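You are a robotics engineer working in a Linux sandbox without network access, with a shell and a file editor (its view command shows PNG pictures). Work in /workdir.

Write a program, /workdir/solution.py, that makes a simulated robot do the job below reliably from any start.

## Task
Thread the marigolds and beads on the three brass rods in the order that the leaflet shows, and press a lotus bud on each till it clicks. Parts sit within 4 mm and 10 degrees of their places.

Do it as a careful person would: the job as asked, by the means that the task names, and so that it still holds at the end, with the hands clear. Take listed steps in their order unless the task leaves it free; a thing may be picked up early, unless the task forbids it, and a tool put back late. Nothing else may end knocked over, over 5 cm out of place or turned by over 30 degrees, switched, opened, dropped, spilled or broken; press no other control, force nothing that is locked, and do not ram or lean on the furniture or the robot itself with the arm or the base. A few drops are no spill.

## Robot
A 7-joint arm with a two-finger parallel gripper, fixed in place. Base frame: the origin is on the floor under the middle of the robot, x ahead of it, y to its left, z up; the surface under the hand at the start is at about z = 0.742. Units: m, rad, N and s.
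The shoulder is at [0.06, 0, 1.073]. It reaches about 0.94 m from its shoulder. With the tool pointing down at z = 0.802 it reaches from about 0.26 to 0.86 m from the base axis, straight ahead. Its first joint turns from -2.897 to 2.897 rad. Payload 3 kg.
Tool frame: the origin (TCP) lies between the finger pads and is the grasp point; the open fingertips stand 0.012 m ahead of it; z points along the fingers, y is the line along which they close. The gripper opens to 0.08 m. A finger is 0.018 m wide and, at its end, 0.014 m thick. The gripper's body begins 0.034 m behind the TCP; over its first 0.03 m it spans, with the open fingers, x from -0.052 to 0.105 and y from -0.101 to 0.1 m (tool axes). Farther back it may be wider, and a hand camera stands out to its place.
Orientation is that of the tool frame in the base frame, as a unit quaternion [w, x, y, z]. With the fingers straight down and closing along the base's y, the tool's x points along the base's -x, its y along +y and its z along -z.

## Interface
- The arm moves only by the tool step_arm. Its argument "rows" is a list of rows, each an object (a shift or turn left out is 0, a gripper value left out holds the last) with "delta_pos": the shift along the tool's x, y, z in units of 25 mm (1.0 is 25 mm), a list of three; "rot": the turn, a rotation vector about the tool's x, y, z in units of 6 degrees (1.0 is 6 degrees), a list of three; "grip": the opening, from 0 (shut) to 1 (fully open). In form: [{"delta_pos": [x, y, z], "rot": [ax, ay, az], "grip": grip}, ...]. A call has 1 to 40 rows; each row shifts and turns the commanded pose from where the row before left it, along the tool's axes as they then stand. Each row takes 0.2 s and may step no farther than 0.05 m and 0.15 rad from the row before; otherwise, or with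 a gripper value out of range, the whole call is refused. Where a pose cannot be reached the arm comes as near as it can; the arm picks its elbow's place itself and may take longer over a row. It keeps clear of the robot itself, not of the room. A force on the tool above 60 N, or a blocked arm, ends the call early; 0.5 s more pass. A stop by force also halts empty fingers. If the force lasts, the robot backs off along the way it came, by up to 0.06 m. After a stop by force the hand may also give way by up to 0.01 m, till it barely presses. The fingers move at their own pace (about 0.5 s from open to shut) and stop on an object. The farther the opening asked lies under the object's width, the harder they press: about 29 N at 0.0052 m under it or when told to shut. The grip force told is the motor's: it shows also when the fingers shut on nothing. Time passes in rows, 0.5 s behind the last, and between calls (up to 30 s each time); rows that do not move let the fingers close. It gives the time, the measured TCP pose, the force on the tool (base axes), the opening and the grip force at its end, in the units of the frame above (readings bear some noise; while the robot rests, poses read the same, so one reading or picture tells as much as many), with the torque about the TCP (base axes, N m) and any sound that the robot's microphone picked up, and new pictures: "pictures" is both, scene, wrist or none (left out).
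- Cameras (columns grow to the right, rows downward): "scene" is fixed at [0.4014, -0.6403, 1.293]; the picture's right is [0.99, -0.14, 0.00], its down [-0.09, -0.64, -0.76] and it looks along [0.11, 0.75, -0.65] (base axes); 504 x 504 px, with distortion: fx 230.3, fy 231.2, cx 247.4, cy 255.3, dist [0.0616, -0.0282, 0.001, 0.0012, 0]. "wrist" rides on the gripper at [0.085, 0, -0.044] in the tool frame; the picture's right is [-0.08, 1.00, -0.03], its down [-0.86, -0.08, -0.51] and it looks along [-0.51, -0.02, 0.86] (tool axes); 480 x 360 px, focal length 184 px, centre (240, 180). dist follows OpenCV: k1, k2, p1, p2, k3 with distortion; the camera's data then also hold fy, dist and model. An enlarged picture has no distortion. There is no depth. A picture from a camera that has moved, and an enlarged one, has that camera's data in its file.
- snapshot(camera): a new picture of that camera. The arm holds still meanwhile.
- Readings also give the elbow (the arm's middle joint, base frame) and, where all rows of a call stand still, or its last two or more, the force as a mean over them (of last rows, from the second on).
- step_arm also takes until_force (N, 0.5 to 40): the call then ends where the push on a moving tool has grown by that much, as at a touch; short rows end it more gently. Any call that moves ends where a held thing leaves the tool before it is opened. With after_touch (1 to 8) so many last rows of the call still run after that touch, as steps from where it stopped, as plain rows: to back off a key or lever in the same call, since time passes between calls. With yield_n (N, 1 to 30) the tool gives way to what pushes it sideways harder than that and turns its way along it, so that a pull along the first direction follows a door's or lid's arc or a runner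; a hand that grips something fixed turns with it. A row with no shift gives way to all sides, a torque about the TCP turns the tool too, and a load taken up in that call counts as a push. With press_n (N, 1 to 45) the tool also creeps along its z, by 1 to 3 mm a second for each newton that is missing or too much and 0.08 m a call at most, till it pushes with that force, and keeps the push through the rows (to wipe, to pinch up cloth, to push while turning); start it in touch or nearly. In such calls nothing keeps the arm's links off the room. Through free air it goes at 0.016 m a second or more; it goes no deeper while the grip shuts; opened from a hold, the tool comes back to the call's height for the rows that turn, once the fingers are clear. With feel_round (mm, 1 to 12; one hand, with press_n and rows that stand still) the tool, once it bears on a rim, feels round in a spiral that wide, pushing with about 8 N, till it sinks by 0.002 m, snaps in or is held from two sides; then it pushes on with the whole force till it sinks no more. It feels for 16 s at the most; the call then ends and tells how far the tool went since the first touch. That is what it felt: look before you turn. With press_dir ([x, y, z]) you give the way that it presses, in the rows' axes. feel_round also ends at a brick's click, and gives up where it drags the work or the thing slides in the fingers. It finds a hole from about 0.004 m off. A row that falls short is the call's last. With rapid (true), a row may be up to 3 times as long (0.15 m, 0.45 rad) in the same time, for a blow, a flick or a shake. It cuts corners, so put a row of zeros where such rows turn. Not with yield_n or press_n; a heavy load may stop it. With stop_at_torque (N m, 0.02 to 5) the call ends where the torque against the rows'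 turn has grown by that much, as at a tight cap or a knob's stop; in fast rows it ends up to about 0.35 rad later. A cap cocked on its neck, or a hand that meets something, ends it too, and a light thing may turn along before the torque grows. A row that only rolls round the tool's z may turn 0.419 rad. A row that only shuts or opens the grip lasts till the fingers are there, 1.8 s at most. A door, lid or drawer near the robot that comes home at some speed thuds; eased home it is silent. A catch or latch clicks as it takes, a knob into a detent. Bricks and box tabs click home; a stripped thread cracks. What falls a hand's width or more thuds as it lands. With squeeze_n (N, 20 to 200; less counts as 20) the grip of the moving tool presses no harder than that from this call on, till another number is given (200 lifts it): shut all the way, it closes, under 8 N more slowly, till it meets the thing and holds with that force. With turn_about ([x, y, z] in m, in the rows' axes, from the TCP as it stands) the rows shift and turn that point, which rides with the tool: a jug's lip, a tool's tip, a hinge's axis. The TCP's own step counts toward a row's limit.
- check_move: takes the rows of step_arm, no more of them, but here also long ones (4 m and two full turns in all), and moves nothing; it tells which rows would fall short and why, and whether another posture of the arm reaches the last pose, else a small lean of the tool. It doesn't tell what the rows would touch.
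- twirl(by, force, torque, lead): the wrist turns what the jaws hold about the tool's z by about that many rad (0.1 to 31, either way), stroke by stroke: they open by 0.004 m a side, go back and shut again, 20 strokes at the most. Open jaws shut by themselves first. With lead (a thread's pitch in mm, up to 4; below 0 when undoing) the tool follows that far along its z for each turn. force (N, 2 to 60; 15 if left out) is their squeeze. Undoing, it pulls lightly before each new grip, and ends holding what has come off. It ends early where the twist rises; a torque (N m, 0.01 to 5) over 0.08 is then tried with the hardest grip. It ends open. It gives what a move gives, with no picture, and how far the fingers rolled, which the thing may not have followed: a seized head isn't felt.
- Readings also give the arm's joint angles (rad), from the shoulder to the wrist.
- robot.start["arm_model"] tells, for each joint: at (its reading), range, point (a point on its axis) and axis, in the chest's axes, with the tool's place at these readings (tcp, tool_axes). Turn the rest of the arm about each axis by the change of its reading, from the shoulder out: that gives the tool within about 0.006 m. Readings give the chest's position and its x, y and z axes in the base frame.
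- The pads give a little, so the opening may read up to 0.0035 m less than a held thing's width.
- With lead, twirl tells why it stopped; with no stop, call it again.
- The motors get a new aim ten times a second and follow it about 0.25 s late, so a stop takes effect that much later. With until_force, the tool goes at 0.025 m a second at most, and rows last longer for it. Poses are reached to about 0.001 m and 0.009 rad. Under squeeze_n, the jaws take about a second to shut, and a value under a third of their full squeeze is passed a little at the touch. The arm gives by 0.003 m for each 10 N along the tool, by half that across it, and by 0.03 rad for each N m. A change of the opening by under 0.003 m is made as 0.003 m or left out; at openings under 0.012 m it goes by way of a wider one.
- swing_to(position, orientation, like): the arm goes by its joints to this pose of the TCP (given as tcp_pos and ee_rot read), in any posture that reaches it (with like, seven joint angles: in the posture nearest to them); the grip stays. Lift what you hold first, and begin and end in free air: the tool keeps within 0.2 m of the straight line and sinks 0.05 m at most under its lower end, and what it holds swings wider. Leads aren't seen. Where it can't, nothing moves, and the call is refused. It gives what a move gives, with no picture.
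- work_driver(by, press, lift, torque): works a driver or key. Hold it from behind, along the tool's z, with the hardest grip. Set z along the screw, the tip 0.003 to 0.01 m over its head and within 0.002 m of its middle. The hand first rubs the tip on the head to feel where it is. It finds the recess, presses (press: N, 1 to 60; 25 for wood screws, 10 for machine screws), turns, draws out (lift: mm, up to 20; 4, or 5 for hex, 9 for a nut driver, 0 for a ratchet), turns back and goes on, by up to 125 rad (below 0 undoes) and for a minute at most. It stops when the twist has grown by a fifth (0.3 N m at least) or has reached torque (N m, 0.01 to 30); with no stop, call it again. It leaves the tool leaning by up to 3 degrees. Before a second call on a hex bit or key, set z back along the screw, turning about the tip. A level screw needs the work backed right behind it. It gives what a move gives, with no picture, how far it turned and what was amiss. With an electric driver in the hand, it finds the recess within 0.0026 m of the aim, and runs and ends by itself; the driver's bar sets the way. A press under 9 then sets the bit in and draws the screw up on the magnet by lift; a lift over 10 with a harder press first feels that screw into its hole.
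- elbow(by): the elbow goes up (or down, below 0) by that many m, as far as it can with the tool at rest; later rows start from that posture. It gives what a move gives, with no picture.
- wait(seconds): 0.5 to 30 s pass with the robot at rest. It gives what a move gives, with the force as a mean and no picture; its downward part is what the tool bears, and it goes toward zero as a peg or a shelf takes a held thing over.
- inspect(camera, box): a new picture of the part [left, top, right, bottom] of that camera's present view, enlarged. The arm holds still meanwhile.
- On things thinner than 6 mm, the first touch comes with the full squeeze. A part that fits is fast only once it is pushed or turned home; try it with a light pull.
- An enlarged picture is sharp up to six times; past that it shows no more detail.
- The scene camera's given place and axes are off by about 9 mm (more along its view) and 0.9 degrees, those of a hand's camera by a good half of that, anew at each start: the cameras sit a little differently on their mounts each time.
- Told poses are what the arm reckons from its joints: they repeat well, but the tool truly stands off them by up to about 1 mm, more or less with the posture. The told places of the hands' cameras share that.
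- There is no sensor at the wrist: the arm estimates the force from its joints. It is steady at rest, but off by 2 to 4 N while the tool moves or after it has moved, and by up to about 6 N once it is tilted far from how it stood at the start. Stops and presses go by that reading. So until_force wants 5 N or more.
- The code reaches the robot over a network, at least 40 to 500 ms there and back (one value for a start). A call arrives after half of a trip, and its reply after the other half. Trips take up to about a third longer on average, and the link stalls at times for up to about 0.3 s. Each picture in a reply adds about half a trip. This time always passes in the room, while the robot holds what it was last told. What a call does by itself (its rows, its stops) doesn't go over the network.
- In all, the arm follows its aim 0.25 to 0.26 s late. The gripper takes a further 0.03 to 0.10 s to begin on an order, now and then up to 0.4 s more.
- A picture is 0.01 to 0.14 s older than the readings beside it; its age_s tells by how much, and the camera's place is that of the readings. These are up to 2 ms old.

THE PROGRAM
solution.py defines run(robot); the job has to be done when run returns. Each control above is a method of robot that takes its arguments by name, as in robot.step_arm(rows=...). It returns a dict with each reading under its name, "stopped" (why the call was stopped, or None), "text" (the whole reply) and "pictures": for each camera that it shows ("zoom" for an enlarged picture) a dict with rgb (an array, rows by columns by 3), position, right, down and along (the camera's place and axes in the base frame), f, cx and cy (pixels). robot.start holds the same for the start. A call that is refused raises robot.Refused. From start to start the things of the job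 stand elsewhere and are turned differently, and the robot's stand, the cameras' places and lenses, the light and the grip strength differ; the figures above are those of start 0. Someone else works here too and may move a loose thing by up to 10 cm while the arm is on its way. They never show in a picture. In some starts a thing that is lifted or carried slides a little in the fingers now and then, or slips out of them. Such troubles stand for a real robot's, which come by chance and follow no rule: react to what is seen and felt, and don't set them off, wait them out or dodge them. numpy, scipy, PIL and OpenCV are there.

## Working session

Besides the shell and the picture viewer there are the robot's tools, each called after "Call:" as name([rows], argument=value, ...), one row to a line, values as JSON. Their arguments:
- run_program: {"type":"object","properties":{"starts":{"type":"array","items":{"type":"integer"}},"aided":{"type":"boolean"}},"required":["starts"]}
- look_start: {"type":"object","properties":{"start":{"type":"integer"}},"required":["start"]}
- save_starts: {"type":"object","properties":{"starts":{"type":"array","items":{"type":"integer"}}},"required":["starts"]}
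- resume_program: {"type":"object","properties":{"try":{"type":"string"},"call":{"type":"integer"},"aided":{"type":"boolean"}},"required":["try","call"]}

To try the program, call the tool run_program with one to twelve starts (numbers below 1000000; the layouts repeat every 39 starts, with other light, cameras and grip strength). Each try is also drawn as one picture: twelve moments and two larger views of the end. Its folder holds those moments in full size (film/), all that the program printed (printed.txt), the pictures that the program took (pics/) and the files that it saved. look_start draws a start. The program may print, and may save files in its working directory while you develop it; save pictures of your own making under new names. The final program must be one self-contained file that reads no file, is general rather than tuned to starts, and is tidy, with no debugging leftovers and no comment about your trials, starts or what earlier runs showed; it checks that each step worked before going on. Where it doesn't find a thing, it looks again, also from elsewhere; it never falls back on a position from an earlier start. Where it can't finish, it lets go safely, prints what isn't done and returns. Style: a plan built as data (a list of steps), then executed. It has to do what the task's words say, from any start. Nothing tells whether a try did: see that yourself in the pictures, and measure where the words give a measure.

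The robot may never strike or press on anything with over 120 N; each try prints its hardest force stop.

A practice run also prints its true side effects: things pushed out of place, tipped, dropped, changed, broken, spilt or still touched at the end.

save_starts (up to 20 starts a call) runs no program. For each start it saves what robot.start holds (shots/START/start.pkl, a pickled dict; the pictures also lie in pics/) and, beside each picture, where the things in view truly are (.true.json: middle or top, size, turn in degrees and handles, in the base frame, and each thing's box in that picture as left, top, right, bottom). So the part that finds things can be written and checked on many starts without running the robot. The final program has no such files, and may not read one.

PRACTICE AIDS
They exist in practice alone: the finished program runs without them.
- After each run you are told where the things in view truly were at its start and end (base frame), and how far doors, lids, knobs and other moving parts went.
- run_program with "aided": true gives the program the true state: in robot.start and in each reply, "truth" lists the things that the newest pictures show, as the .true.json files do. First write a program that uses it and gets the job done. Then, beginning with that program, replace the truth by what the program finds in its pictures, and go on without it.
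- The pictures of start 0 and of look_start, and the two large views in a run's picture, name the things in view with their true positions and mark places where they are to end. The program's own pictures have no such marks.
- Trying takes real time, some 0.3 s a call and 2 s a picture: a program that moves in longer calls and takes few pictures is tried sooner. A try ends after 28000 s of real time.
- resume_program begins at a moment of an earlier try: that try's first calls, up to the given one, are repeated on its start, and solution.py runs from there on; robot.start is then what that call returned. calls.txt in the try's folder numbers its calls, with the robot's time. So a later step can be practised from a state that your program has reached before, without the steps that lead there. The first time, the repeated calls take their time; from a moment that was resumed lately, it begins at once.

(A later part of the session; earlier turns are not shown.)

```bash
cd /workdir && cat dev/mk.sh && wc -l src/*.py && cat src/90_job.py
```

```text
#!/bin/bash
cd /workdir
if [ "$1" = final ]; then cat src/*.py | grep -v '#DEV' > solution.py; else cat src/*.py dev/wrap.py > solution.py; echo "$1" >> solution.py; fi
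python -c "import ast;ast.parse(open('solution.py').read())"; wc -l solution.py
   74 src/10_base.py
   91 src/20_view.py
  137 src/30_fit.py
   70 src/40_plinth.py
   91 src/50_leaflet.py
  250 src/60_parts.py
  184 src/70_arm.py
  247 src/80_bench.py
  508 src/90_job.py
 1652 total
# ---------------------------------------------------------------- the job

AWKWARD = 9.0  # cost of a grasp above which the part is first put somewhere handier
RECOGNISED = 0.3  # share of a part's outline that has to be seen for a measurement to count
# Stops of the survey: bearing from the plinth, reach, yaw, pitch, and the reaches that are looked at.
SURVEY_STOPS = ([(aside, 0.52, 0, -0.15, (0.40, 0.62, 0.80)) for aside in (0.8, 0.4, 0, -0.4, -0.8)]
                + [(aside, 0.70, np.pi, -0.45, (0.62, 0.82)) for aside in (-0.9, -0.55, -0.18, 0.18, 0.55, 0.9)]
                + [(aside, 0.45, 0, -0.25, (0.30, 0.56, 0.78)) for aside in (1.2, 0.6, 0.2, -0.2, -0.6, -1.2)])
PROBES = np.array([[0, 0], [1, 0], [-1, 0], [0, 1], [0, -1], [0, 0], [2, 0], [-2, 0]]) * 0.0024


class Job:
    """The steps that a plan is made of."""

    def __init__(self, robot):
        self.robot = robot
        self.arm = Arm(robot)
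        self.bench = Bench(self.arm)
        self.overviews = []  # wide pictures of the plinth and the leaflet
        self.order = None  # the kinds of parts for each rod, from the bottom up
        self.doubts = []
        self.held = None  # the part in the hand, in the tool's frame
        self.taken_from = None  # the tool's pose when it was picked up

    # ---- getting to know the table

    def view_from(self, place, yaw, pitch):
        self.bench.travel(place, attitude(yaw, pitch))
        return self.arm.snapshot()

    def spot_plinth(self):
        """Roughly where the plinth stands (x, y, yaw)."""
        arm, home = self.arm, azimuth(self.arm.place)
        scene = View(self.robot.snapshot(camera="scene")["pictures"]["scene"])
        scene.white = scene.table_white(arm.place)
        for aside in (0, -0.6, 0.6):
            view = self.view_from(polar(home + aside, 0.45, 1.18), home + aside, -0.12)
            if aside == 0 and self.bench.plinth is None:
                view.white = arm.white["wrist"] = view.table_white(arm.place)
                arm.white["zoom"] = arm.zoom(polar(home, 0.5, ROUGH_TABLE), 0.4).table_white(arm.place)
            spot, match = locate_plinth([scene, view], polar(home + aside, 0.5, ROUGH_TABLE), 0.65)
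            if match > 0.4:
                return spot
        raise GiveUp("the plinth is nowhere to be seen")

    def measure_plinth(self):
        """Find the plinth, and measure it and the camera's mount from all round."""
        arm, bench = self.arm, self.bench
        for _ in range(3):
            spot = self.spot_plinth()
            way, reach = azimuth(spot), radius(spot)
            views, zooms = [], []
            for aside, nearer, height, yaw, pitch in ((0.3, 0.08, 0.38, 0, -0.1), (0, 0.03, 0.30, -0.9, 0),
                                                      (0, 0.07, 0.31, 0, 0.3), (0, 0.05, 0.30, 0, -0.3),
                                                      (0, 0.03, 0.30, 0.9, 0), (-0.3, 0.08, 0.38, 0, -0.1)):
                views.append(self.view_from(polar(way + aside, reach - nearer, ROUGH_TABLE + height), way + yaw, pitch))
                spot, _ = locate_plinth(views, np.append(spot[:2], ROUGH_TABLE), 0.06)
                pose = np.array([spot[0], spot[1], ROUGH_TABLE, spot[2], 1])
                if not aside:
                    zooms += [(arm.zoom(on_plinth(pose, ROD_TIPS[rod]), 0.035), rod) for rod in range(3)]
            mount = find_mount(views)
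            for view in views + [view for view, _ in zooms]:
                view.remount(mount)
            pose, _ = fit_outlines([(view, SLAB) for view in views], on_plinth, pose,
                                   np.array([0.02, 0.02, 0.02, 0.1, 0.1]), (0.015, 0.006, 0.003))
            tips = [(view, rod, *sight_tip(view, on_plinth(pose, ROD_TIPS[rod]), pose[4], 0.02, 0.012)) for view, rod in zooms]
            tips = [tip[:3] for tip in tips if tip[3] > 0.7]
            if len(tips) >= 8:
                pose, mount, misses = fit_rods(tips, pose, mount)
                log('plinth', pose, mount * 1000, misses * 1000)  #DEV
                if np.sum(misses < 0.0008) >= 8:
                    bench.plinth, arm.mount, self.overviews = pose, mount, views
                    return
        raise GiveUp("the rods could not be measured")

    def read_leaflet(self):
        """Read the order of the parts off the leaflet, from place to place till two readings agree."""
        bench, readings = self.bench, []
        for aside, back in ((0, 0.12), (0.06, 0.16), (-0.06, 0.10), (0, 0.2), (0.1, 0.1), (-0.1, 0.16)):
            bench.leaflet, seen = find_leaflet(self.overviews, bench.plinth)
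            picture, yaw = on_sheet(bench.leaflet, FINISHED_PICTURE), bench.leaflet[3]
            place = picture + turn_z(yaw) @ [-back, aside, 0]
            place = polar(azimuth(place), min(radius(place), 0.72), bench.table + TRAVEL + 0.02)
            self.overviews.append(self.view_from(place, yaw, 0.1))
            self.order = read_order(self.arm.zoom(picture, 0.075), bench.leaflet)
            log('leaflet', bench.leaflet, seen, self.order)  #DEV
            if self.order and self.order in readings:
                return
            readings.append(self.order)
        raise GiveUp("the leaflet could not be read")

    def missing(self):
        """The kinds that are still needed and of which too few usable ones have been seen."""
        needed = Counter(kind for stack in self.order for kind in stack + ["bud"])
        return needed - Counter(part.kind for part in self.bench.loose + self.bench.threaded() if len(part.tried) < 3)

    def survey(self):
        """Look over the table, from ever more places, till every part is accounted for."""
        bench = self.bench
        for aside, reach, yaw, pitch, targets in SURVEY_STOPS:
            way = azimuth(bench.plinth) + aside
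            if self.missing() and bench.travel(polar(way, reach, bench.table + 0.38), attitude(way + yaw, pitch)):
                for target in targets:
                    bench.look(polar(way, target, bench.table), 0.16)
                if not self.missing():
                    self.confirm()
        self.confirm()
        bench.fallen |= set(self.missing())
        log('survey', dict(self.missing()), len(bench.loose))  #DEV

    def confirm(self):
        """Take a second look at the parts that were seen from one place only, and forget those that aren't there."""
        bench = self.bench
        for _ in range(16):
            doubtful = [part for part in bench.loose if not part.sure]
            if doubtful:
                part = min(doubtful, key=lambda part: length(part.centre - self.arm.place))
                self.look_down(part.centre, azimuth(part.centre), part.first_eye)
                log('confirm', part.kind, part.centre, [other.sure for other in bench.loose if length(other.centre - part.centre) < 0.02])  #DEV
                bench.loose = [other for other in bench.loose if other.sure or length(other.centre - part.centre) > 0.02]
        bench.loose = [part for part in bench.loose if part.sure]

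    def look_down(self, point, yaw, not_from=SHOULDER):
        """Look at the table around a point from a place with a clear view. Gives the picture and the parts in it."""
        bench, way = self.bench, azimuth(point)
        place = polar(way, np.clip(radius(point), 0.32, 0.73), bench.table + TRAVEL)
        axes = attitude(np.append(yaw, way + np.radians([0, 90, -80, 180])), -0.15)
        spheres = bench.obstacles()
        hindered = bench.rate_sight(place, axes, point, spheres[spheres[:, 2] > point[2] + 0.03])
        hindered += 4 * (length(place + axes @ self.arm.camera.place - not_from) < SECOND_SIGHT + 0.015)
        for choice in np.argsort(hindered, kind="stable"):
            if bench.travel(place, axes[choice]):
                break
        return bench.look(point, 0.14)

    def follow_plinth(self):
        """See from above where the plinth stands now."""
        bench = self.bench
        for aside in (0, 0.25, -0.25):
            old, way = bench.plinth, azimuth(bench.plinth)
            view = self.view_from(polar(way + aside, radius(old) - 0.08, bench.table + 0.33), way - aside, 0.1)
            spot, match = locate_plinth([view], old[:3], 0.15)
            guess = np.array([spot[0], spot[1], bench.table, wrap(2 * spot[2], 2 * old[3]) / 2, bench.scale])
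            bench.plinth, _ = fit_outlines([(view, SLAB)], on_plinth, guess, np.array([0.01, 0.01, 1e-6, 0.1, 1e-6]),
                                           (0.012, 0.005, 0.003))
            tips = {rod: self.sight_rod(rod, 0.008) for rod in range(3) if "bud" not in bench.stacks[rod]}
            shifts = [tip - bench.tip(rod) for rod, tip in tips.items() if tip is not None]
            log('follow', match, bench.plinth, tips)  #DEV
            if shifts:
                bench.plinth[:3] += np.mean(shifts, axis=0)
                return
            bench.plinth = old
        raise GiveUp("the plinth has moved and was not found again")

    def sight_rod(self, rod, span):
        """Where the tip of a rod is, if it is seen within span of where it was."""
        bench, needed = self.bench, 0.66
        tip = bench.tip(rod)
        view = self.arm.zoom(tip, 0.02)
        bare = (tip[2] - bench.stack_top(rod)[2]) / bench.scale
        if bare < 0.02 and bench.stacks[rod][-1] != "bead":
            eyelet, score = sight_eyelet(view, bench.stack_top(rod), bench.scale, span)
            log('eyelet', round(score, 2), (eyelet - bench.stack_top(rod)) * 1000)  #DEV
            if score > 0.5:
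                tip, span, needed = np.append(eyelet[:2], tip[2]), 0.001, 0.0
        pixel, score = sight_tip(view, tip, bench.scale, min(0.02, bare - 0.002), span)
        log('tip', rod, round(score, 2), (view.at_height(pixel, tip[2]) - bench.tip(rod)) * 1000)  #DEV
        return view.at_height(pixel, tip[2]) if score > needed else None

    # ---- taking parts

    def holds(self):
        """Whether the part is still between the fingers."""
        if self.held and not 0.5 < self.arm.opening / (self.bench.scale * WIDTH[self.held.shape]) < 1.8:
            log('LOST', self.held.kind, self.arm.place)  #DEV
            self.bench.fallen.add(self.held.kind)
            self.held = None
            self.arm.jaws(0.04)
        return self.held is not None

    def held_in_room(self):
        arm, held = self.arm, self.held
        return Part(held.kind, arm.place + arm.axes @ held.centre, arm.axes @ held.axis, sure=True)

    def remeasure(self, part, views, shift, tilt, reaches):
        """Correct a loose part's pose from pictures, if they show it. Gives the share of its outline that they show."""
        measured, seen = measure_part(views, part, self.bench.scale, np.append(shift, [tilt] * 3), reaches)
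        log('measure', part.kind, reaches[0], round(seen, 2), measured.centre, measured.axis, ask=measured)  #DEV
        if seen > RECOGNISED:
            part.centre, part.axis = measured.centre, UP if measured.axis[2] > 0.985 else measured.axis
        return seen

    def find_again(self, part, yaw):
        """The part as it lies now, or None if it has gone from its place."""
        bench = self.bench
        view, found = self.look_down(part.centre, yaw)
        bench.loose = [other for other in bench.loose if other is not part]
        found = [other for other in found if other.sure and other.kind == part.kind and length(other.centre - part.centre) < 0.025]
        if not found:
            log('GONE')  #DEV
            return None
        part = found[0]
        floor = bench.floor_under(part, view)
        poses = [Part(part.kind, *resting_pose(view, part.kind, part.centre, floor, bench.scale))]
        if part.kind != "bud":
            centre = view.at_height(view.project(part.centre), floor + bench.scale * HEIGHT[part.shape] / 2)
            poses = [Part(part.kind, centre, UP)] + [pose for pose in poses if pose.axis is not UP]
        best = max(poses, key=lambda pose: self.remeasure(pose, [view], [0.004, 0.004, 0.0001], 0.05, (0.005, 0.002)))
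        part.centre, part.axis = best.centre, best.axis
        bench.clutter = find_clutter(view, part.centre, bench.table)
        return part

    def close_in(self, grasp):
        """Bring the open fingers round a part, measuring it twice on the way. Tells whether they got there."""
        arm, part = self.arm, grasp.part
        offset, around = grasp.place - part.centre, WIDTH[part.shape] / 2 + 0.018
        arm.jaws(grasp.opening)
        if not self.bench.travel(grasp.place + HOVER * UP, grasp.axes):
            return False
        views = [arm.zoom(part.centre, around)]
        if self.remeasure(part, views, [0.002] * 3, 0.05, (0.007, 0.003, 0.0012)) <= RECOGNISED:
            return False
        arm.move(part.centre + offset + UP * (HOVER - 0.015), grasp.axes, pace=0.01)
        arm.feel(part.centre + offset + UP * 0.008, grasp.axes)
        views.append(arm.zoom(part.centre, around))
        if self.remeasure(part, views, [0.003] * 3, 0.03, (0.004, 0.002, 0.001)) <= RECOGNISED:
            return False
        arm.feel(part.centre + offset, grasp.axes)
        log('closed in', (arm.place - part.centre - offset) * 1000)  #DEV
        return length(arm.place - part.centre - offset) < 0.003

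    def take(self, part, plan_grasp):
        """Look at a part again, and pick it up. Tells whether it is in the hand."""
        arm, bench = self.arm, self.bench
        part = self.find_again(part, heading(plan_grasp(part).axes))
        if part is None:
            return False
        grasp = plan_grasp(part)
        log('grasp', round(grasp.cost, 1), np.degrees([wrap(heading(grasp.axes) - azimuth(grasp.place), .8), np.arcsin(-grasp.axes[2, 0])]).round(), round(radius(part.centre), 3))  #DEV
        part.tried += (grasp.axes,)
        if np.isinf(grasp.cost) or not self.close_in(grasp):
            return False
        axis = part.axis @ arm.axes
        axis = axis if part.kind == "bud" or axis @ grasp.upright >= 0 else -axis
        self.held = Part(part.kind, (part.centre - arm.place) @ arm.axes * [1, 0, 1], axis)
        self.taken_from = arm.place, arm.axes
        arm.jaws(0, squeeze_n=200 if part.kind == "bud" else 20)
        arm.move(arm.place + HOVER * UP, pace=0.017)
        log('lifted', arm.opening, self.held.centre * 1000, self.held.axis)  #DEV
        if self.holds():
            bench.loose.remove(part)
        return self.holds()

    def let_go(self):
        arm = self.arm
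        if self.held:
            arm.jaws(max(self.bench.opening_for(self.held.shape), arm.opening + 0.012))
        self.held = None
        arm.move(arm.place + UP * 0.08, pace=0.02)

    def put_down(self, place, axes):
        """Set the held part down with the tool in a pose. Tells whether the hand is empty."""
        if self.bench.travel(place + 0.025 * UP, axes):
            self.arm.feel(place - 0.001 * UP, axes)
            if self.holds():
                self.bench.loose.append(self.held_in_room())
            self.let_go()
        return not self.holds()

    def shift(self, part):
        """Take a part to free table, where it is easier to get at."""
        bench = self.bench
        log('SHIFT', part.kind, part.centre)  #DEV
        if not self.take(part, bench.grasp_to_shift):
            return
        place, carried = self.taken_from
        lying = Part(part.kind, place + carried @ self.held.centre, carried @ self.held.axis)
        axes = turn_z(YAWS) @ carried
        for aside in (0, 0.6, -0.6):
            way = azimuth(bench.plinth) + aside
            for spot in bench.free_spots(self.view_from(polar(way, 0.48, bench.table + 0.38), way, -0.3))[:60:20]:
                places = np.tile(spot + UP * (place[2] - bench.underside(lying)), (len(axes), 1))
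                across = (turn_z(YAWS - azimuth(spot)) @ lying.axis)[:, 1]
                costs = bench.rate(places, axes, 0.07, bench.obstacles()) + 3 * across
                if not self.holds() or (np.isfinite(costs.min()) and self.put_down(places[0], axes[costs.argmin()])):
                    return
        if not self.put_down(place, carried):
            raise GiveUp("there is no free place on the table")

    def make_room(self):
        """While the rods are bare, fetch out the parts that the finished spires would shut in."""
        bench, finished = self.bench, copy(self.bench)
        finished.loose, finished.stacks = [], [stack + ["bud"] for stack in self.order]
        threading = {shape: bench.threading_costs(1, shape) for shape in HEIGHT}
        later = [(part.centre, finished.grasp_to_thread(part, threading[part.shape]).cost) for part in bench.loose]
        log('later', np.round([cost for _, cost in later], 1))  #DEV
        for centre, cost in later * 3:
            for part in [part for part in bench.loose if cost > AWKWARD and length(part.centre - centre) < 0.015]:
                if bench.grasp_to_shift(part).cost < cost - 2:
                    self.shift(part)

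    def fetch(self, kind, rod):
        """Pick up a part of a kind in a way that suits a rod."""
        bench = self.bench
        for _ in range(10):
            self.confirm()
            for _ in range(2):
                if kind in self.missing():
                    self.survey()
            parts = [part for part in bench.loose if part.kind == kind]
            if not parts:
                break
            threading = bench.threading_costs(rod, SHAPE[kind])
            grasp = min((bench.grasp_to_thread(part, threading) for part in parts), key=lambda grasp: grasp.cost)
            if np.isfinite(grasp.cost):
                if self.take(grasp.part, lambda part: bench.grasp_to_thread(part, threading)):
                    return
                continue
            nearby = sorted(bench.loose, key=lambda other: min(length(other.centre - part.centre) for part in parts))
            movable = [other for other in nearby[:len(parts) + 2] if np.isfinite(bench.grasp_to_shift(other).cost)
                       and min(length(other.centre - part.centre) for part in parts) < 0.1]
            self.shift(movable[0] if movable else grasp.part)
        raise GiveUp(f"no {kind} part could be picked up")

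    # ---- putting parts on

    def approach(self, rod):
        """Bring the held part upright just over a rod's tip. Tells whether it is still in the hand."""
        arm, bench, held = self.arm, self.bench, self.held
        options = turn_z(YAWS) @ upright_to(held.axis).T
        avoided = 0.05 * abs(wrap(heading(options) - heading(arm.axes)))
        for _ in range(5):
            costs = bench.rate_threading(rod, held.shape, options) + avoided
            axes = options[costs.argmin()]
            log('thread', round(costs.min(), 1), np.degrees(wrap(heading(axes) - bench.plinth[3])).round())  #DEV
            if np.isinf(costs.min()):
                return False
            there = bench.travel(bench.tip(rod) + SIGHTING * UP, attitude(heading(axes)))
            if not self.holds():
                return False
            tip = self.sight_rod(rod, 0.005) if there else None
            if tip is None:
                avoided = avoided + 3 * (abs(wrap(YAWS - YAWS[costs.argmin()])) < 0.6)
                self.follow_plinth()
                continue
            bench.plinth[:3] += tip - bench.tip(rod)
            over = tip + UP * (bench.scale * HEIGHT[held.shape] / 2 + 0.018) - axes @ held.centre
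            if axes[2, 2] > -0.9:
                bench.travel(over, axes)
            return self.holds() and arm.move(over, axes, pace=0.015)
        return False

    def see_in_hand(self):
        """Correct the held part's pose, in case it has slid. Tells whether it is still in the hand."""
        arm, scale = self.arm, self.bench.scale
        if not self.holds():
            return False
        part = self.held_in_room()
        ahead = unit(np.cross(arm.axes[:, 1], UP))
        frame = np.c_[ahead, arm.axes[:, 1], np.cross(ahead, arm.axes[:, 1])]
        squash = min(arm.opening / (scale * WIDTH["marigold"]), 1) if part.shape == "marigold" else 1
        view = arm.zoom(part.centre, max(WIDTH[part.shape], HEIGHT[part.shape]) / 2 + 0.014)
        part, seen = measure_part([view], part, scale, [0.001, 0.0007, 0.004, 0.02, 0.02, 0.001], (0.008, 0.003, 0.0012), frame, squash)
        now = Part(part.kind, (part.centre - arm.place) @ arm.axes, part.axis @ arm.axes)
        log('in hand', round(seen, 2), (now.centre - self.held.centre) * 1000, now.axis - self.held.axis, ask=part)  #DEV
        if seen > RECOGNISED:
            self.held = now
        return True

    def engage(self, rod):
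        """Lower the held part over the rod's tip, probing around if it lands on the tip. Tells whether it went on."""
        arm, bench = self.arm, self.bench
        for probe in PROBES:
            if not self.see_in_hand():
                return False
            held = self.held
            upright = arm.axes @ held.axis
            axes = arm.axes if upright[2] > 0.9993 else upright_to(upright).T @ arm.axes
            tip = bench.tip(rod) + np.c_[np.cross(axes[:, 1], UP), axes[:, 1]] @ probe
            mouth = tip - axes @ (held.centre - bench.scale * HEIGHT[held.shape] / 2 * held.axis)
            depth = 0.009 if held.kind == "bud" else min(mouth[2] - bench.lowest_over(rod, held.shape)[2],
                                                         tip[2] - bench.stack_top(rod)[2] - 0.003)
            arm.move(mouth + 0.008 * UP, axes, pace=0.006)
            arm.move(mouth + 0.004 * UP, axes, pace=0.004)
            if not self.holds():
                return False
            arm.feel(mouth - depth * UP, axes)
            log('engage', probe * 1000, (arm.place - mouth) * 1000, round(depth * 1000, 1), arm.opening)  #DEV
            if mouth[2] - arm.place[2] > min(0.012, depth - 0.0025):
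                return True
            arm.move(arm.place + UP * (mouth[2] + 0.018 - arm.place[2]), axes)
        return False

    def sits_on(self, kind, rod):
        """Whether a part of this kind is seen on top of the rod's stack; if not from here, then from elsewhere."""
        bench = self.bench
        for aside in (None, 0.6, -0.6, 0.2):
            if aside is not None:
                self.follow_plinth()
                bench.travel(bench.tip(rod) + (SIGHTING + 0.03) * UP, attitude(azimuth(bench.plinth) + aside))
                log('LOOK AGAIN')  #DEV
            part = bench.seated(kind, rod)
            if shows_part(self.arm.zoom(part.centre, 0.04), part, bench.scale):
                return True
        return False

    def bring(self, kind, rod):
        """Fetch a part and lower it over a rod's tip. Tells whether it may have gone on."""
        arm, bench = self.arm, self.bench
        self.fetch(kind, rod)
        if self.approach(rod) and self.engage(rod):
            return True
        if not self.holds():
            return length((arm.place - bench.tip(rod))[:2]) < 0.015
        if not self.put_down(*self.taken_from):
            raise GiveUp(f"a {kind} part could be neither put on nor put back")
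        return False

    def thread(self, kind, rod):
        """Thread one marigold or bead."""
        for _ in range(6):
            if self.bring(kind, rod):
                self.let_go()
                if self.sits_on(kind, rod):
                    self.bench.stacks[rod].append(kind)
                    return
        raise GiveUp(f"a {kind} part would not go on")

    def press(self, forces):
        """Push down ever harder till there is a click, unless the hand slides on."""
        arm = self.arm
        start, axes = arm.place, arm.axes
        for force in forces:
            if not arm.clicked and start[2] - arm.place[2] < 0.006:
                arm.move(start - UP * (0.005 + force / STIFFNESS), axes, pace=0.002, until_force=force)
                log('press', force, arm.clicked, (arm.place - start) * 1000)  #DEV

    def press_from_above(self, rod):
        """Press the bud that sits on a rod with the end of a shut finger."""
        arm, bench = self.arm, self.bench
        home = bench.stack_top(rod) + UP * FINGER_END
        options = attitude(YAWS)
        places = home + 0.03 * UP + 0.005 * options[:, :, 1]
        best = bench.rate(places, options, 0, bench.obstacles()).argmin()
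        arm.jaws(0, squeeze_n=200)
        if bench.travel(places[best], options[best]):
            arm.feel(places[best] - 0.032 * UP, options[best])
            log('top', (arm.place - home) * 1000)  #DEV
            self.press((20, 30, 40))
            self.let_go()

    def cap(self, rod):
        """Put a bud on a rod and press it till it clicks."""
        self.arm.clicked = False
        for _ in range(6):
            if self.bring("bud", rod):
                if self.holds():
                    self.press(IN_HAND)
                self.let_go()
                if self.sits_on("bud", rod):
                    break
        else:
            raise GiveUp("a bud would not go on")
        self.bench.stacks[rod].append("bud")
        if not self.arm.clicked:
            self.press_from_above(rod)
        if not self.arm.clicked:
            self.doubts.append(f"no click was heard from the bud on rod {rod}")

    def stand_clear(self):
        """Set down what is still in the hand, and lift the hand away."""
        if self.holds() and not self.put_down(*self.taken_from):
            self.arm.feel(np.append(self.arm.place[:2], self.bench.table + 0.02))
            self.let_go()
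        self.arm.rise(self.bench.table + TRAVEL + 0.05)


# ---------------------------------------------------------------- the plan

PREPARATION = [("measure_plinth",), ("read_leaflet",), ("survey",), ("make_room",)]
IN_HAND = (14, 22, 30)


def assembly(order):
    """The steps of the leaflet: layer by layer across the rods, then the buds."""
    plan = []
    for layer in range(max(map(len, order))):
        plan += [("thread", stack[layer], rod) for rod, stack in enumerate(order) if layer < len(stack)]
    return plan + [("cap", rod) for rod in (0, 2, 1)]


def carry_out(job, plan):
    """Do the steps of a plan in turn. Tells whether all of them were done."""
    for done, (step, *details) in enumerate(plan):
        try:
            log('STEP', plan[done])  #DEV
            getattr(job, step)(*details)
        except (GiveUp, job.robot.Refused) as reason:
            print(f"The spires are not finished: {reason}. Steps not done: {plan[done:]}")
            return False
    return True


def run(robot):
    job = Job(robot)
    if carry_out(job, PREPARATION) and carry_out(job, assembly(job.order)):
        print(", but ".join(["All three rods are threaded and capped"] + job.doubts) + ".")
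    job.stand_clear()
```

```bash
cd /workdir && cat src/10_base.py src/70_arm.py dev/wrap.py
```

```text
"""Thread marigolds and beads on three rods as the leaflet shows, and cap each rod with a bud."""

from collections import Counter
from copy import copy
from dataclasses import dataclass

import cv2
import numpy as np
from scipy import ndimage
from scipy.optimize import least_squares
from scipy.spatial.transform import Rotation

UP = np.array([0.0, 0.0, 1.0])
SHOULDER = np.array([0.06, 0.0, 1.073])
ROUGH_TABLE = 0.742

# Sizes of the kit (m). All are multiplied by the scale that is measured on the plinth.
PLINTH = np.array([0.084, 0.26, 0.022])
ROD_PLACES = np.array([0.088, 0.0, -0.088])  # left, middle, right
ROD_HEIGHTS = np.array([0.1228, 0.191, 0.1228])
BOARD = 0.008
SOCKET_DEPTH = 0.012
HEIGHT = {"marigold": 0.036, "bead": 0.016, "bud": 0.050}
WIDTH = {"marigold": 0.049, "bead": 0.023, "bud": 0.029}
SHAPE = {"orange": "marigold", "yellow": "marigold", "white": "marigold", "bead": "bead", "bud": "bud"}


class GiveUp(Exception):
    """The job cannot be carried on."""


# ---------------------------------------------------------------- geometry

def unit(v):
    return v / np.maximum(np.linalg.norm(v, axis=-1, keepdims=True), 1e-12)


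def length(v):
    return np.linalg.norm(v, axis=-1)


def turn(vector):
    return Rotation.from_rotvec(vector).as_matrix()


def turn_z(angle):
    return turn(np.multiply.outer(angle, UP))


def wrap(angle, about=0.0):
    return (angle - about + np.pi) % (2 * np.pi) - np.pi + about


def azimuth(p):
    return np.arctan2(p[..., 1] - SHOULDER[1], p[..., 0] - SHOULDER[0])


def radius(p):
    return length(p[..., :2] - SHOULDER[:2])


def polar(angle, reach, height):
    return np.array([SHOULDER[0] + reach * np.cos(angle), reach * np.sin(angle), height])


def attitude(yaw, pitch=0.0):
    """Tool axes: fingers down and camera looking along yaw, then the fingers leant that way by pitch."""
    return turn_z(yaw) @ turn(np.multiply.outer(pitch, [0.0, -1.0, 0.0])) @ np.diag([-1.0, 1.0, -1.0])


def grid(*axes):
    return np.stack(np.meshgrid(*axes, indexing="ij"), -1)


# ---------------------------------------------------------------- the arm

FINGER_END = 0.012  # how far the fingertips stand ahead of the TCP
STIFFNESS = 2000  # of the arm along the tool (N/m)
# Spheres round the wrist and forearm: how far back from the wrist, how far to the side, radius.
FOREARM = np.array([[0, 0, 0.056], [0, 0.04, 0.056], [0, 0.082, 0.056], [0.06, 0.09, 0.04], [0.12, 0.08, 0.04],
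                    [0.18, 0.05, 0.052], [0.22, 0, 0.062], [0.30, 0, 0.062]])


class Arm:
    """The robot's motions, readings and hand camera."""

    def __init__(self, robot):
        self.robot = robot
        self.model = {name: np.array(value) for name, value in robot.start["arm_model"].items()}
        self.chest = np.array(robot.start["chest position"])
        self.clicked = False
        self.read(robot.start)
        self.mount = np.zeros(6)
        self.white = {"wrist": np.ones(3), "zoom": np.ones(3)}
        picture = dict(robot.start["pictures"]["wrist"])
        picture["position"] = picture["position"] - self.place
        picture.update({name: picture[name] @ self.axes for name in ("position", "right", "down", "along")})
        self.camera = View(picture)  # in the tool's frame

    def read(self, reply):
        w, x, y, z = reply["ee_rot"]
        self.place, self.axes = np.array(reply["tcp_pos"]), Rotation.from_quat([x, y, z, w]).as_matrix()
        self.joints, self.opening = np.array(reply["joint angles"]), reply["grip_width"]
        heard = " ".join(line for line in reply["text"].splitlines() if "heard" in line)
        self.clicked |= "snap" in heard or "click" in heard
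        return reply

    def view(self, reply, name):
        return View(reply["pictures"][name], self.axes, self.mount, self.white[name])

    def snapshot(self):
        return self.view(self.robot.snapshot(camera="wrist"), "wrist")

    def zoom(self, point, around):
        """An enlarged picture of what lies within a distance around a point."""
        point = (point - self.place) @ self.axes - self.mount[:3]
        half = np.clip(around * self.camera.pixels_per_metre(point), 30, 178)
        middle = np.clip(self.camera.project(point), half / 2, self.camera.size - half / 2)
        box = np.r_[np.maximum(middle - half, 0), np.minimum(middle + half, self.camera.size)]
        return self.view(self.robot.inspect(camera="wrist", box=[int(edge) for edge in box]), "zoom")

    def chain(self, joints):
        """For rows of joint angles: each joint's point and axis, and the tool's place and axes."""
        axes, shift = np.eye(3)[None], np.tile(self.chest, (len(joints), 1))
        points, hinges = [], []
        for point, hinge, angle in zip(self.model["point"], self.model["axis"], (joints - self.model["at"]).T):
            points.append(shift + axes @ point)
            axes = axes @ turn(np.outer(angle, hinge))
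            hinges.append(axes @ hinge)
            shift = points[-1] - axes @ point
        return np.stack(points, 1), np.stack(hinges, 1), shift + axes @ self.model["tcp"], axes @ self.model["tool_axes"]

    def postures(self, places, axes):
        """Elbow-up joint angles for rows of tool poses, and how strained each is (inf: out of reach)."""
        middle, half = self.model["range"].mean(1), np.ptp(self.model["range"], axis=1) / 2
        joints = np.tile([0, 0.3, 0, 2.0, 0, 0.9, 0], (len(places), 1))
        joints[:, 0] = azimuth(places)
        joints[:, 6] = wrap(azimuth(places) - heading(axes), middle[6])
        for _ in range(14):
            points, hinges, place, tool = self.chain(joints)
            miss = np.c_[places - place, 0.2 * Rotation.from_matrix(axes @ tool.transpose(0, 2, 1)).as_rotvec()]
            rates = np.concatenate([np.cross(hinges, place[:, None] - points), 0.2 * hinges], -1)
            wanted = np.clip(joints, middle - half + 0.2, middle + half - 0.2)
            pull = np.where(wanted != joints, 0.05, 0)
            wanted[:, 2], pull[:, 2] = 0, 1e-4
            normal = rates @ rates.transpose(0, 2, 1) + (pull + 1e-4)[:, None] * np.eye(7)
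            step = np.linalg.solve(normal, rates @ miss[..., None] + (pull * (wanted - joints))[..., None])[..., 0]
            joints = joints + step / np.maximum(abs(step).max(1, keepdims=True) / 0.5, 1)
        margin = half - abs(joints - middle)
        stretch = length(points[:, 4] - SHOULDER)
        strain = joints[:, 2] ** 2 + 0.2 * joints[:, 4] ** 2 + np.exp(1 - margin / 0.2).sum(1) + np.exp((stretch - 0.7) / 0.015)
        return joints, np.where((length(miss) < 0.004) & (margin.min(1) > 0.1) & (stretch < 0.7165), strain, np.inf)

    def swing(self, place, axes, joints, splits=2):
        """Go by the joints to a pose, in shorter legs if that is refused. Tells whether the tool got there."""
        x, y, z, w = Rotation.from_matrix(axes).as_quat()
        try:
            self.read(self.robot.swing_to(position=place.tolist(), orientation=[w, x, y, z], like=joints.tolist()))
        except self.robot.Refused:
            halfway = (self.joints + joints) / 2
            _, _, (spot,), (tool,) = self.chain(halfway[None])
            spot[2] = max(spot[2], min(self.place[2], place[2]))
            return splits > 0 and self.swing(spot, tool, halfway, splits - 1) and self.swing(place, axes, joints, splits - 1)
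        return self.is_at(place, axes)

    def is_at(self, place, axes):
        return length(self.place - place) < 0.004 and Rotation.from_matrix(self.axes.T @ axes).magnitude() < 0.04

    def move(self, place, axes=None, pace=0.035, **options):
        """Go straight to a pose, by at most pace (m) a row. Tells whether the tool got there."""
        axes = self.axes if axes is None else axes
        shift, twist = place - self.place, Rotation.from_matrix(self.axes.T @ axes).as_rotvec()
        count = int(np.clip(np.ceil(max(length(shift) / pace, length(twist) / 0.12)), 1, 40))
        rows = [{"delta_pos": (shift / count @ self.axes @ turn(twist * k / count) / 0.025).tolist(),
                 "rot": (twist / count / np.radians(6)).tolist()} for k in range(count)]
        reply = self.read(self.robot.step_arm(rows=rows, **options))
        return not reply["stopped"] and self.is_at(place, axes)

    def feel(self, place, axes=None, force=6):
        """Go slowly, and stop at a touch."""
        return self.move(place, axes, pace=0.0045, until_force=force)

    def above(self, place, axes, height):
        """The place over a pose at a height, drawn in where the arm would not reach; its joint angles and strain."""
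        tops = np.array([polar(azimuth(place), radius(place) - drawn, max(height, place[2])) for drawn in (0, 0.02, 0.04)])
        joints, strain = self.postures(tops, np.tile(axes, (len(tops), 1, 1)))
        first = np.isfinite(strain).argmax()
        return tops[first], joints[first], strain[first]

    def rise(self, height):
        """Go up to a height. Tells whether the tool got there, or nearly."""
        top, _, _ = self.above(self.place, self.axes, height)
        for goal in [bend(self.place, top)] + [top] * 2:
            if self.place[2] < goal[2] - 0.004:
                self.move(goal)
        return self.place[2] > height - 0.015

    def jaws(self, opening, **options):
        self.read(self.robot.step_arm(rows=[{"grip": float(np.clip(opening / 0.08, 0, 1))}], **options))


def bend(place, top):
    """Where the way from a place to a top that is drawn in leaves the vertical."""
    if length((top - place)[:2]) < 0.001:
        return top
    return np.append(place[:2], max(place[2], top[2] - 0.15))


def heading(axes):
    """The yaw of a tool attitude once its lean is taken out."""
    return np.arctan2(-axes[..., 1, 0] - axes[..., 0, 1], axes[..., 1, 1] - axes[..., 0, 0])


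def hand_boxes(opening):
    """Boxes (low, high) around the hand in tool axes: the fingertips first."""
    gap = opening / 2
    return np.array([[[-0.009, gap, -0.010], [0.009, gap + 0.014, 0.012]],
                     [[-0.009, -gap - 0.014, -0.010], [0.009, -gap, 0.012]],
                     [[-0.011, gap, -0.034], [0.011, gap + 0.026, -0.012]],
                     [[-0.011, -gap - 0.026, -0.034], [0.011, -gap, -0.012]],
                     [[-0.034, -0.102, -0.155], [0.032, 0.102, -0.034]],  # body
                     [[-0.053, -0.020, -0.100], [0.000, 0.020, -0.044]],  # bracket
                     [[0.000, -0.020, -0.100], [0.090, 0.020, -0.044]],  # camera
                     [[0.080, -0.022, -0.100], [0.115, 0.022, -0.055]],
                     [[-0.046, -0.046, -0.290], [0.046, 0.046, -0.100]]])  # wrist


def hand_clearance(places, axes, opening, spheres):
    """For rows of tool poses, the gap between the hand and the nearest of some spheres."""
    gaps = np.full(len(places), 0.2)
    if len(spheres):
        local = ((spheres[:, :3] - places[:, None]) @ axes).astype(np.float32)
        for low, high in hand_boxes(opening).astype(np.float32):
            outside = np.maximum(np.maximum(low - local, local - high), 0)
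            gaps = np.minimum(gaps, (np.sqrt(np.einsum("nmk,nmk->nm", outside, outside)) - spheres[:, 3]).min(1))
    return gaps


def sight_clearance(eyes, point, spheres):
    """For rows of camera places, the gap between the line of sight to a point and the nearest of some spheres."""
    lines, offsets = eyes - point, spheres[:, :3] - point
    along = np.clip(lines @ offsets.T / length(lines)[:, None] ** 2, 0, 1)
    return (length(offsets - along[..., None] * lines[:, None]) - spheres[:, 3]).min(1)


def link_clearance(points, hinges, spheres, floor):
    """For rows of joint points and axes, the gap between the wrist or forearm and the spheres or the table."""
    back, aside, size = FOREARM.T
    spots = points[:, None, 4] - back[:, None] * hinges[:, None, 4] + aside[:, None] * hinges[:, None, 5]
    gaps = (length(spots[:, :, None] - spheres[:, :3]) - spheres[:, 3]).min(2)
    return (np.minimum(gaps, spots[..., 2] - floor) - size).min(1)


def lowest(axes, boxes):
    """For rows of tool axes, how far some of the hand's boxes reach below the TCP."""
    return -(axes[:, 2] @ np.concatenate([block(*box) for box in boxes]).T).min(1)




import pickle as _pk, traceback as _tb
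np.set_printoptions(precision=3, suppress=True, linewidth=200, legacy='1.25')
_L=[]; _T=[]; _S={'truth':[], 'clock':0, 'all':[]}
def log(*a, ask=None):
    s=' '.join(str(x.round(4 if abs(x).max()<1.2 else 1).tolist()) if isinstance(x,np.ndarray) and x.size else str(x) for x in a)
    if ask is not None:
        c=[t for t in _S['truth'] if ask.shape in t['name'] and 'board' not in t['name'] and 'leaf' not in t['name']]
        if c:
            t=min(c,key=lambda t:length(ask.centre-t['centre'])); s+=' ERR %s tilt %s'%(((ask.centre-t['centre'])*1000).round(1).tolist(),t['tilt'])
    _T.append('%d %.0fs %s'%(len(_L),_S['clock'],s))
class _Spy:
    def __init__(s,r): s.r=r; s.start=r.start; s.Refused=r.Refused
    def __getattr__(s,n):
        def f(**k):
            try: o=getattr(s.r,n)(**k)
            except s.r.Refused as e: log('REFUSED',n,e); raise
            e={a:b for a,b in o.items() if a not in('pictures','text')}
            e['pictures']={c:dict(p,rgb=cv2.imencode('.png',np.asarray(p['rgb']))[1]) for c,p in (o.get('pictures') or {}).items()}
            _L.append((n,k,e)); _S['clock']=o.get('clock',_S['clock'])
            if e['pictures']: _S['truth']=o.get('truth',[])
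            h=[l for l in o['text'].split('\n') if 'heard' in l]
            if o.get('stopped') or h: log('!',n,(o.get('stopped') or '')[:110],h)
            return o
        return f
_survey=Job.survey
def _sv(job):
    _S['job']=job; b=job.bench; _survey(job)
    if 'survey' not in _S: _S['survey']=dict(plinth=b.plinth.copy(),leaflet=b.leaflet,loose=[(p.kind,p.centre,p.axis) for p in b.loose],mount=job.arm.mount,white=job.arm.white,order=job.order)
Job.survey=_sv
_assembly=assembly
def assembly(order): return PLAN(_assembly(order))
PLAN=lambda p:p
_run=run
def run(robot):
    try: _run(_Spy(robot))
    except Exception: print(_tb.format_exc()[-700:]); log('CRASH',_tb.format_exc())
    finally:
        st={a:b for a,b in robot.start.items() if a!='pictures'}
        _pk.dump(dict(calls=_L,start=st,survey=_S.get('survey')),open('log.pkl','wb')); open('log.txt','w').write('\n'.join(_T)+'\n')
```

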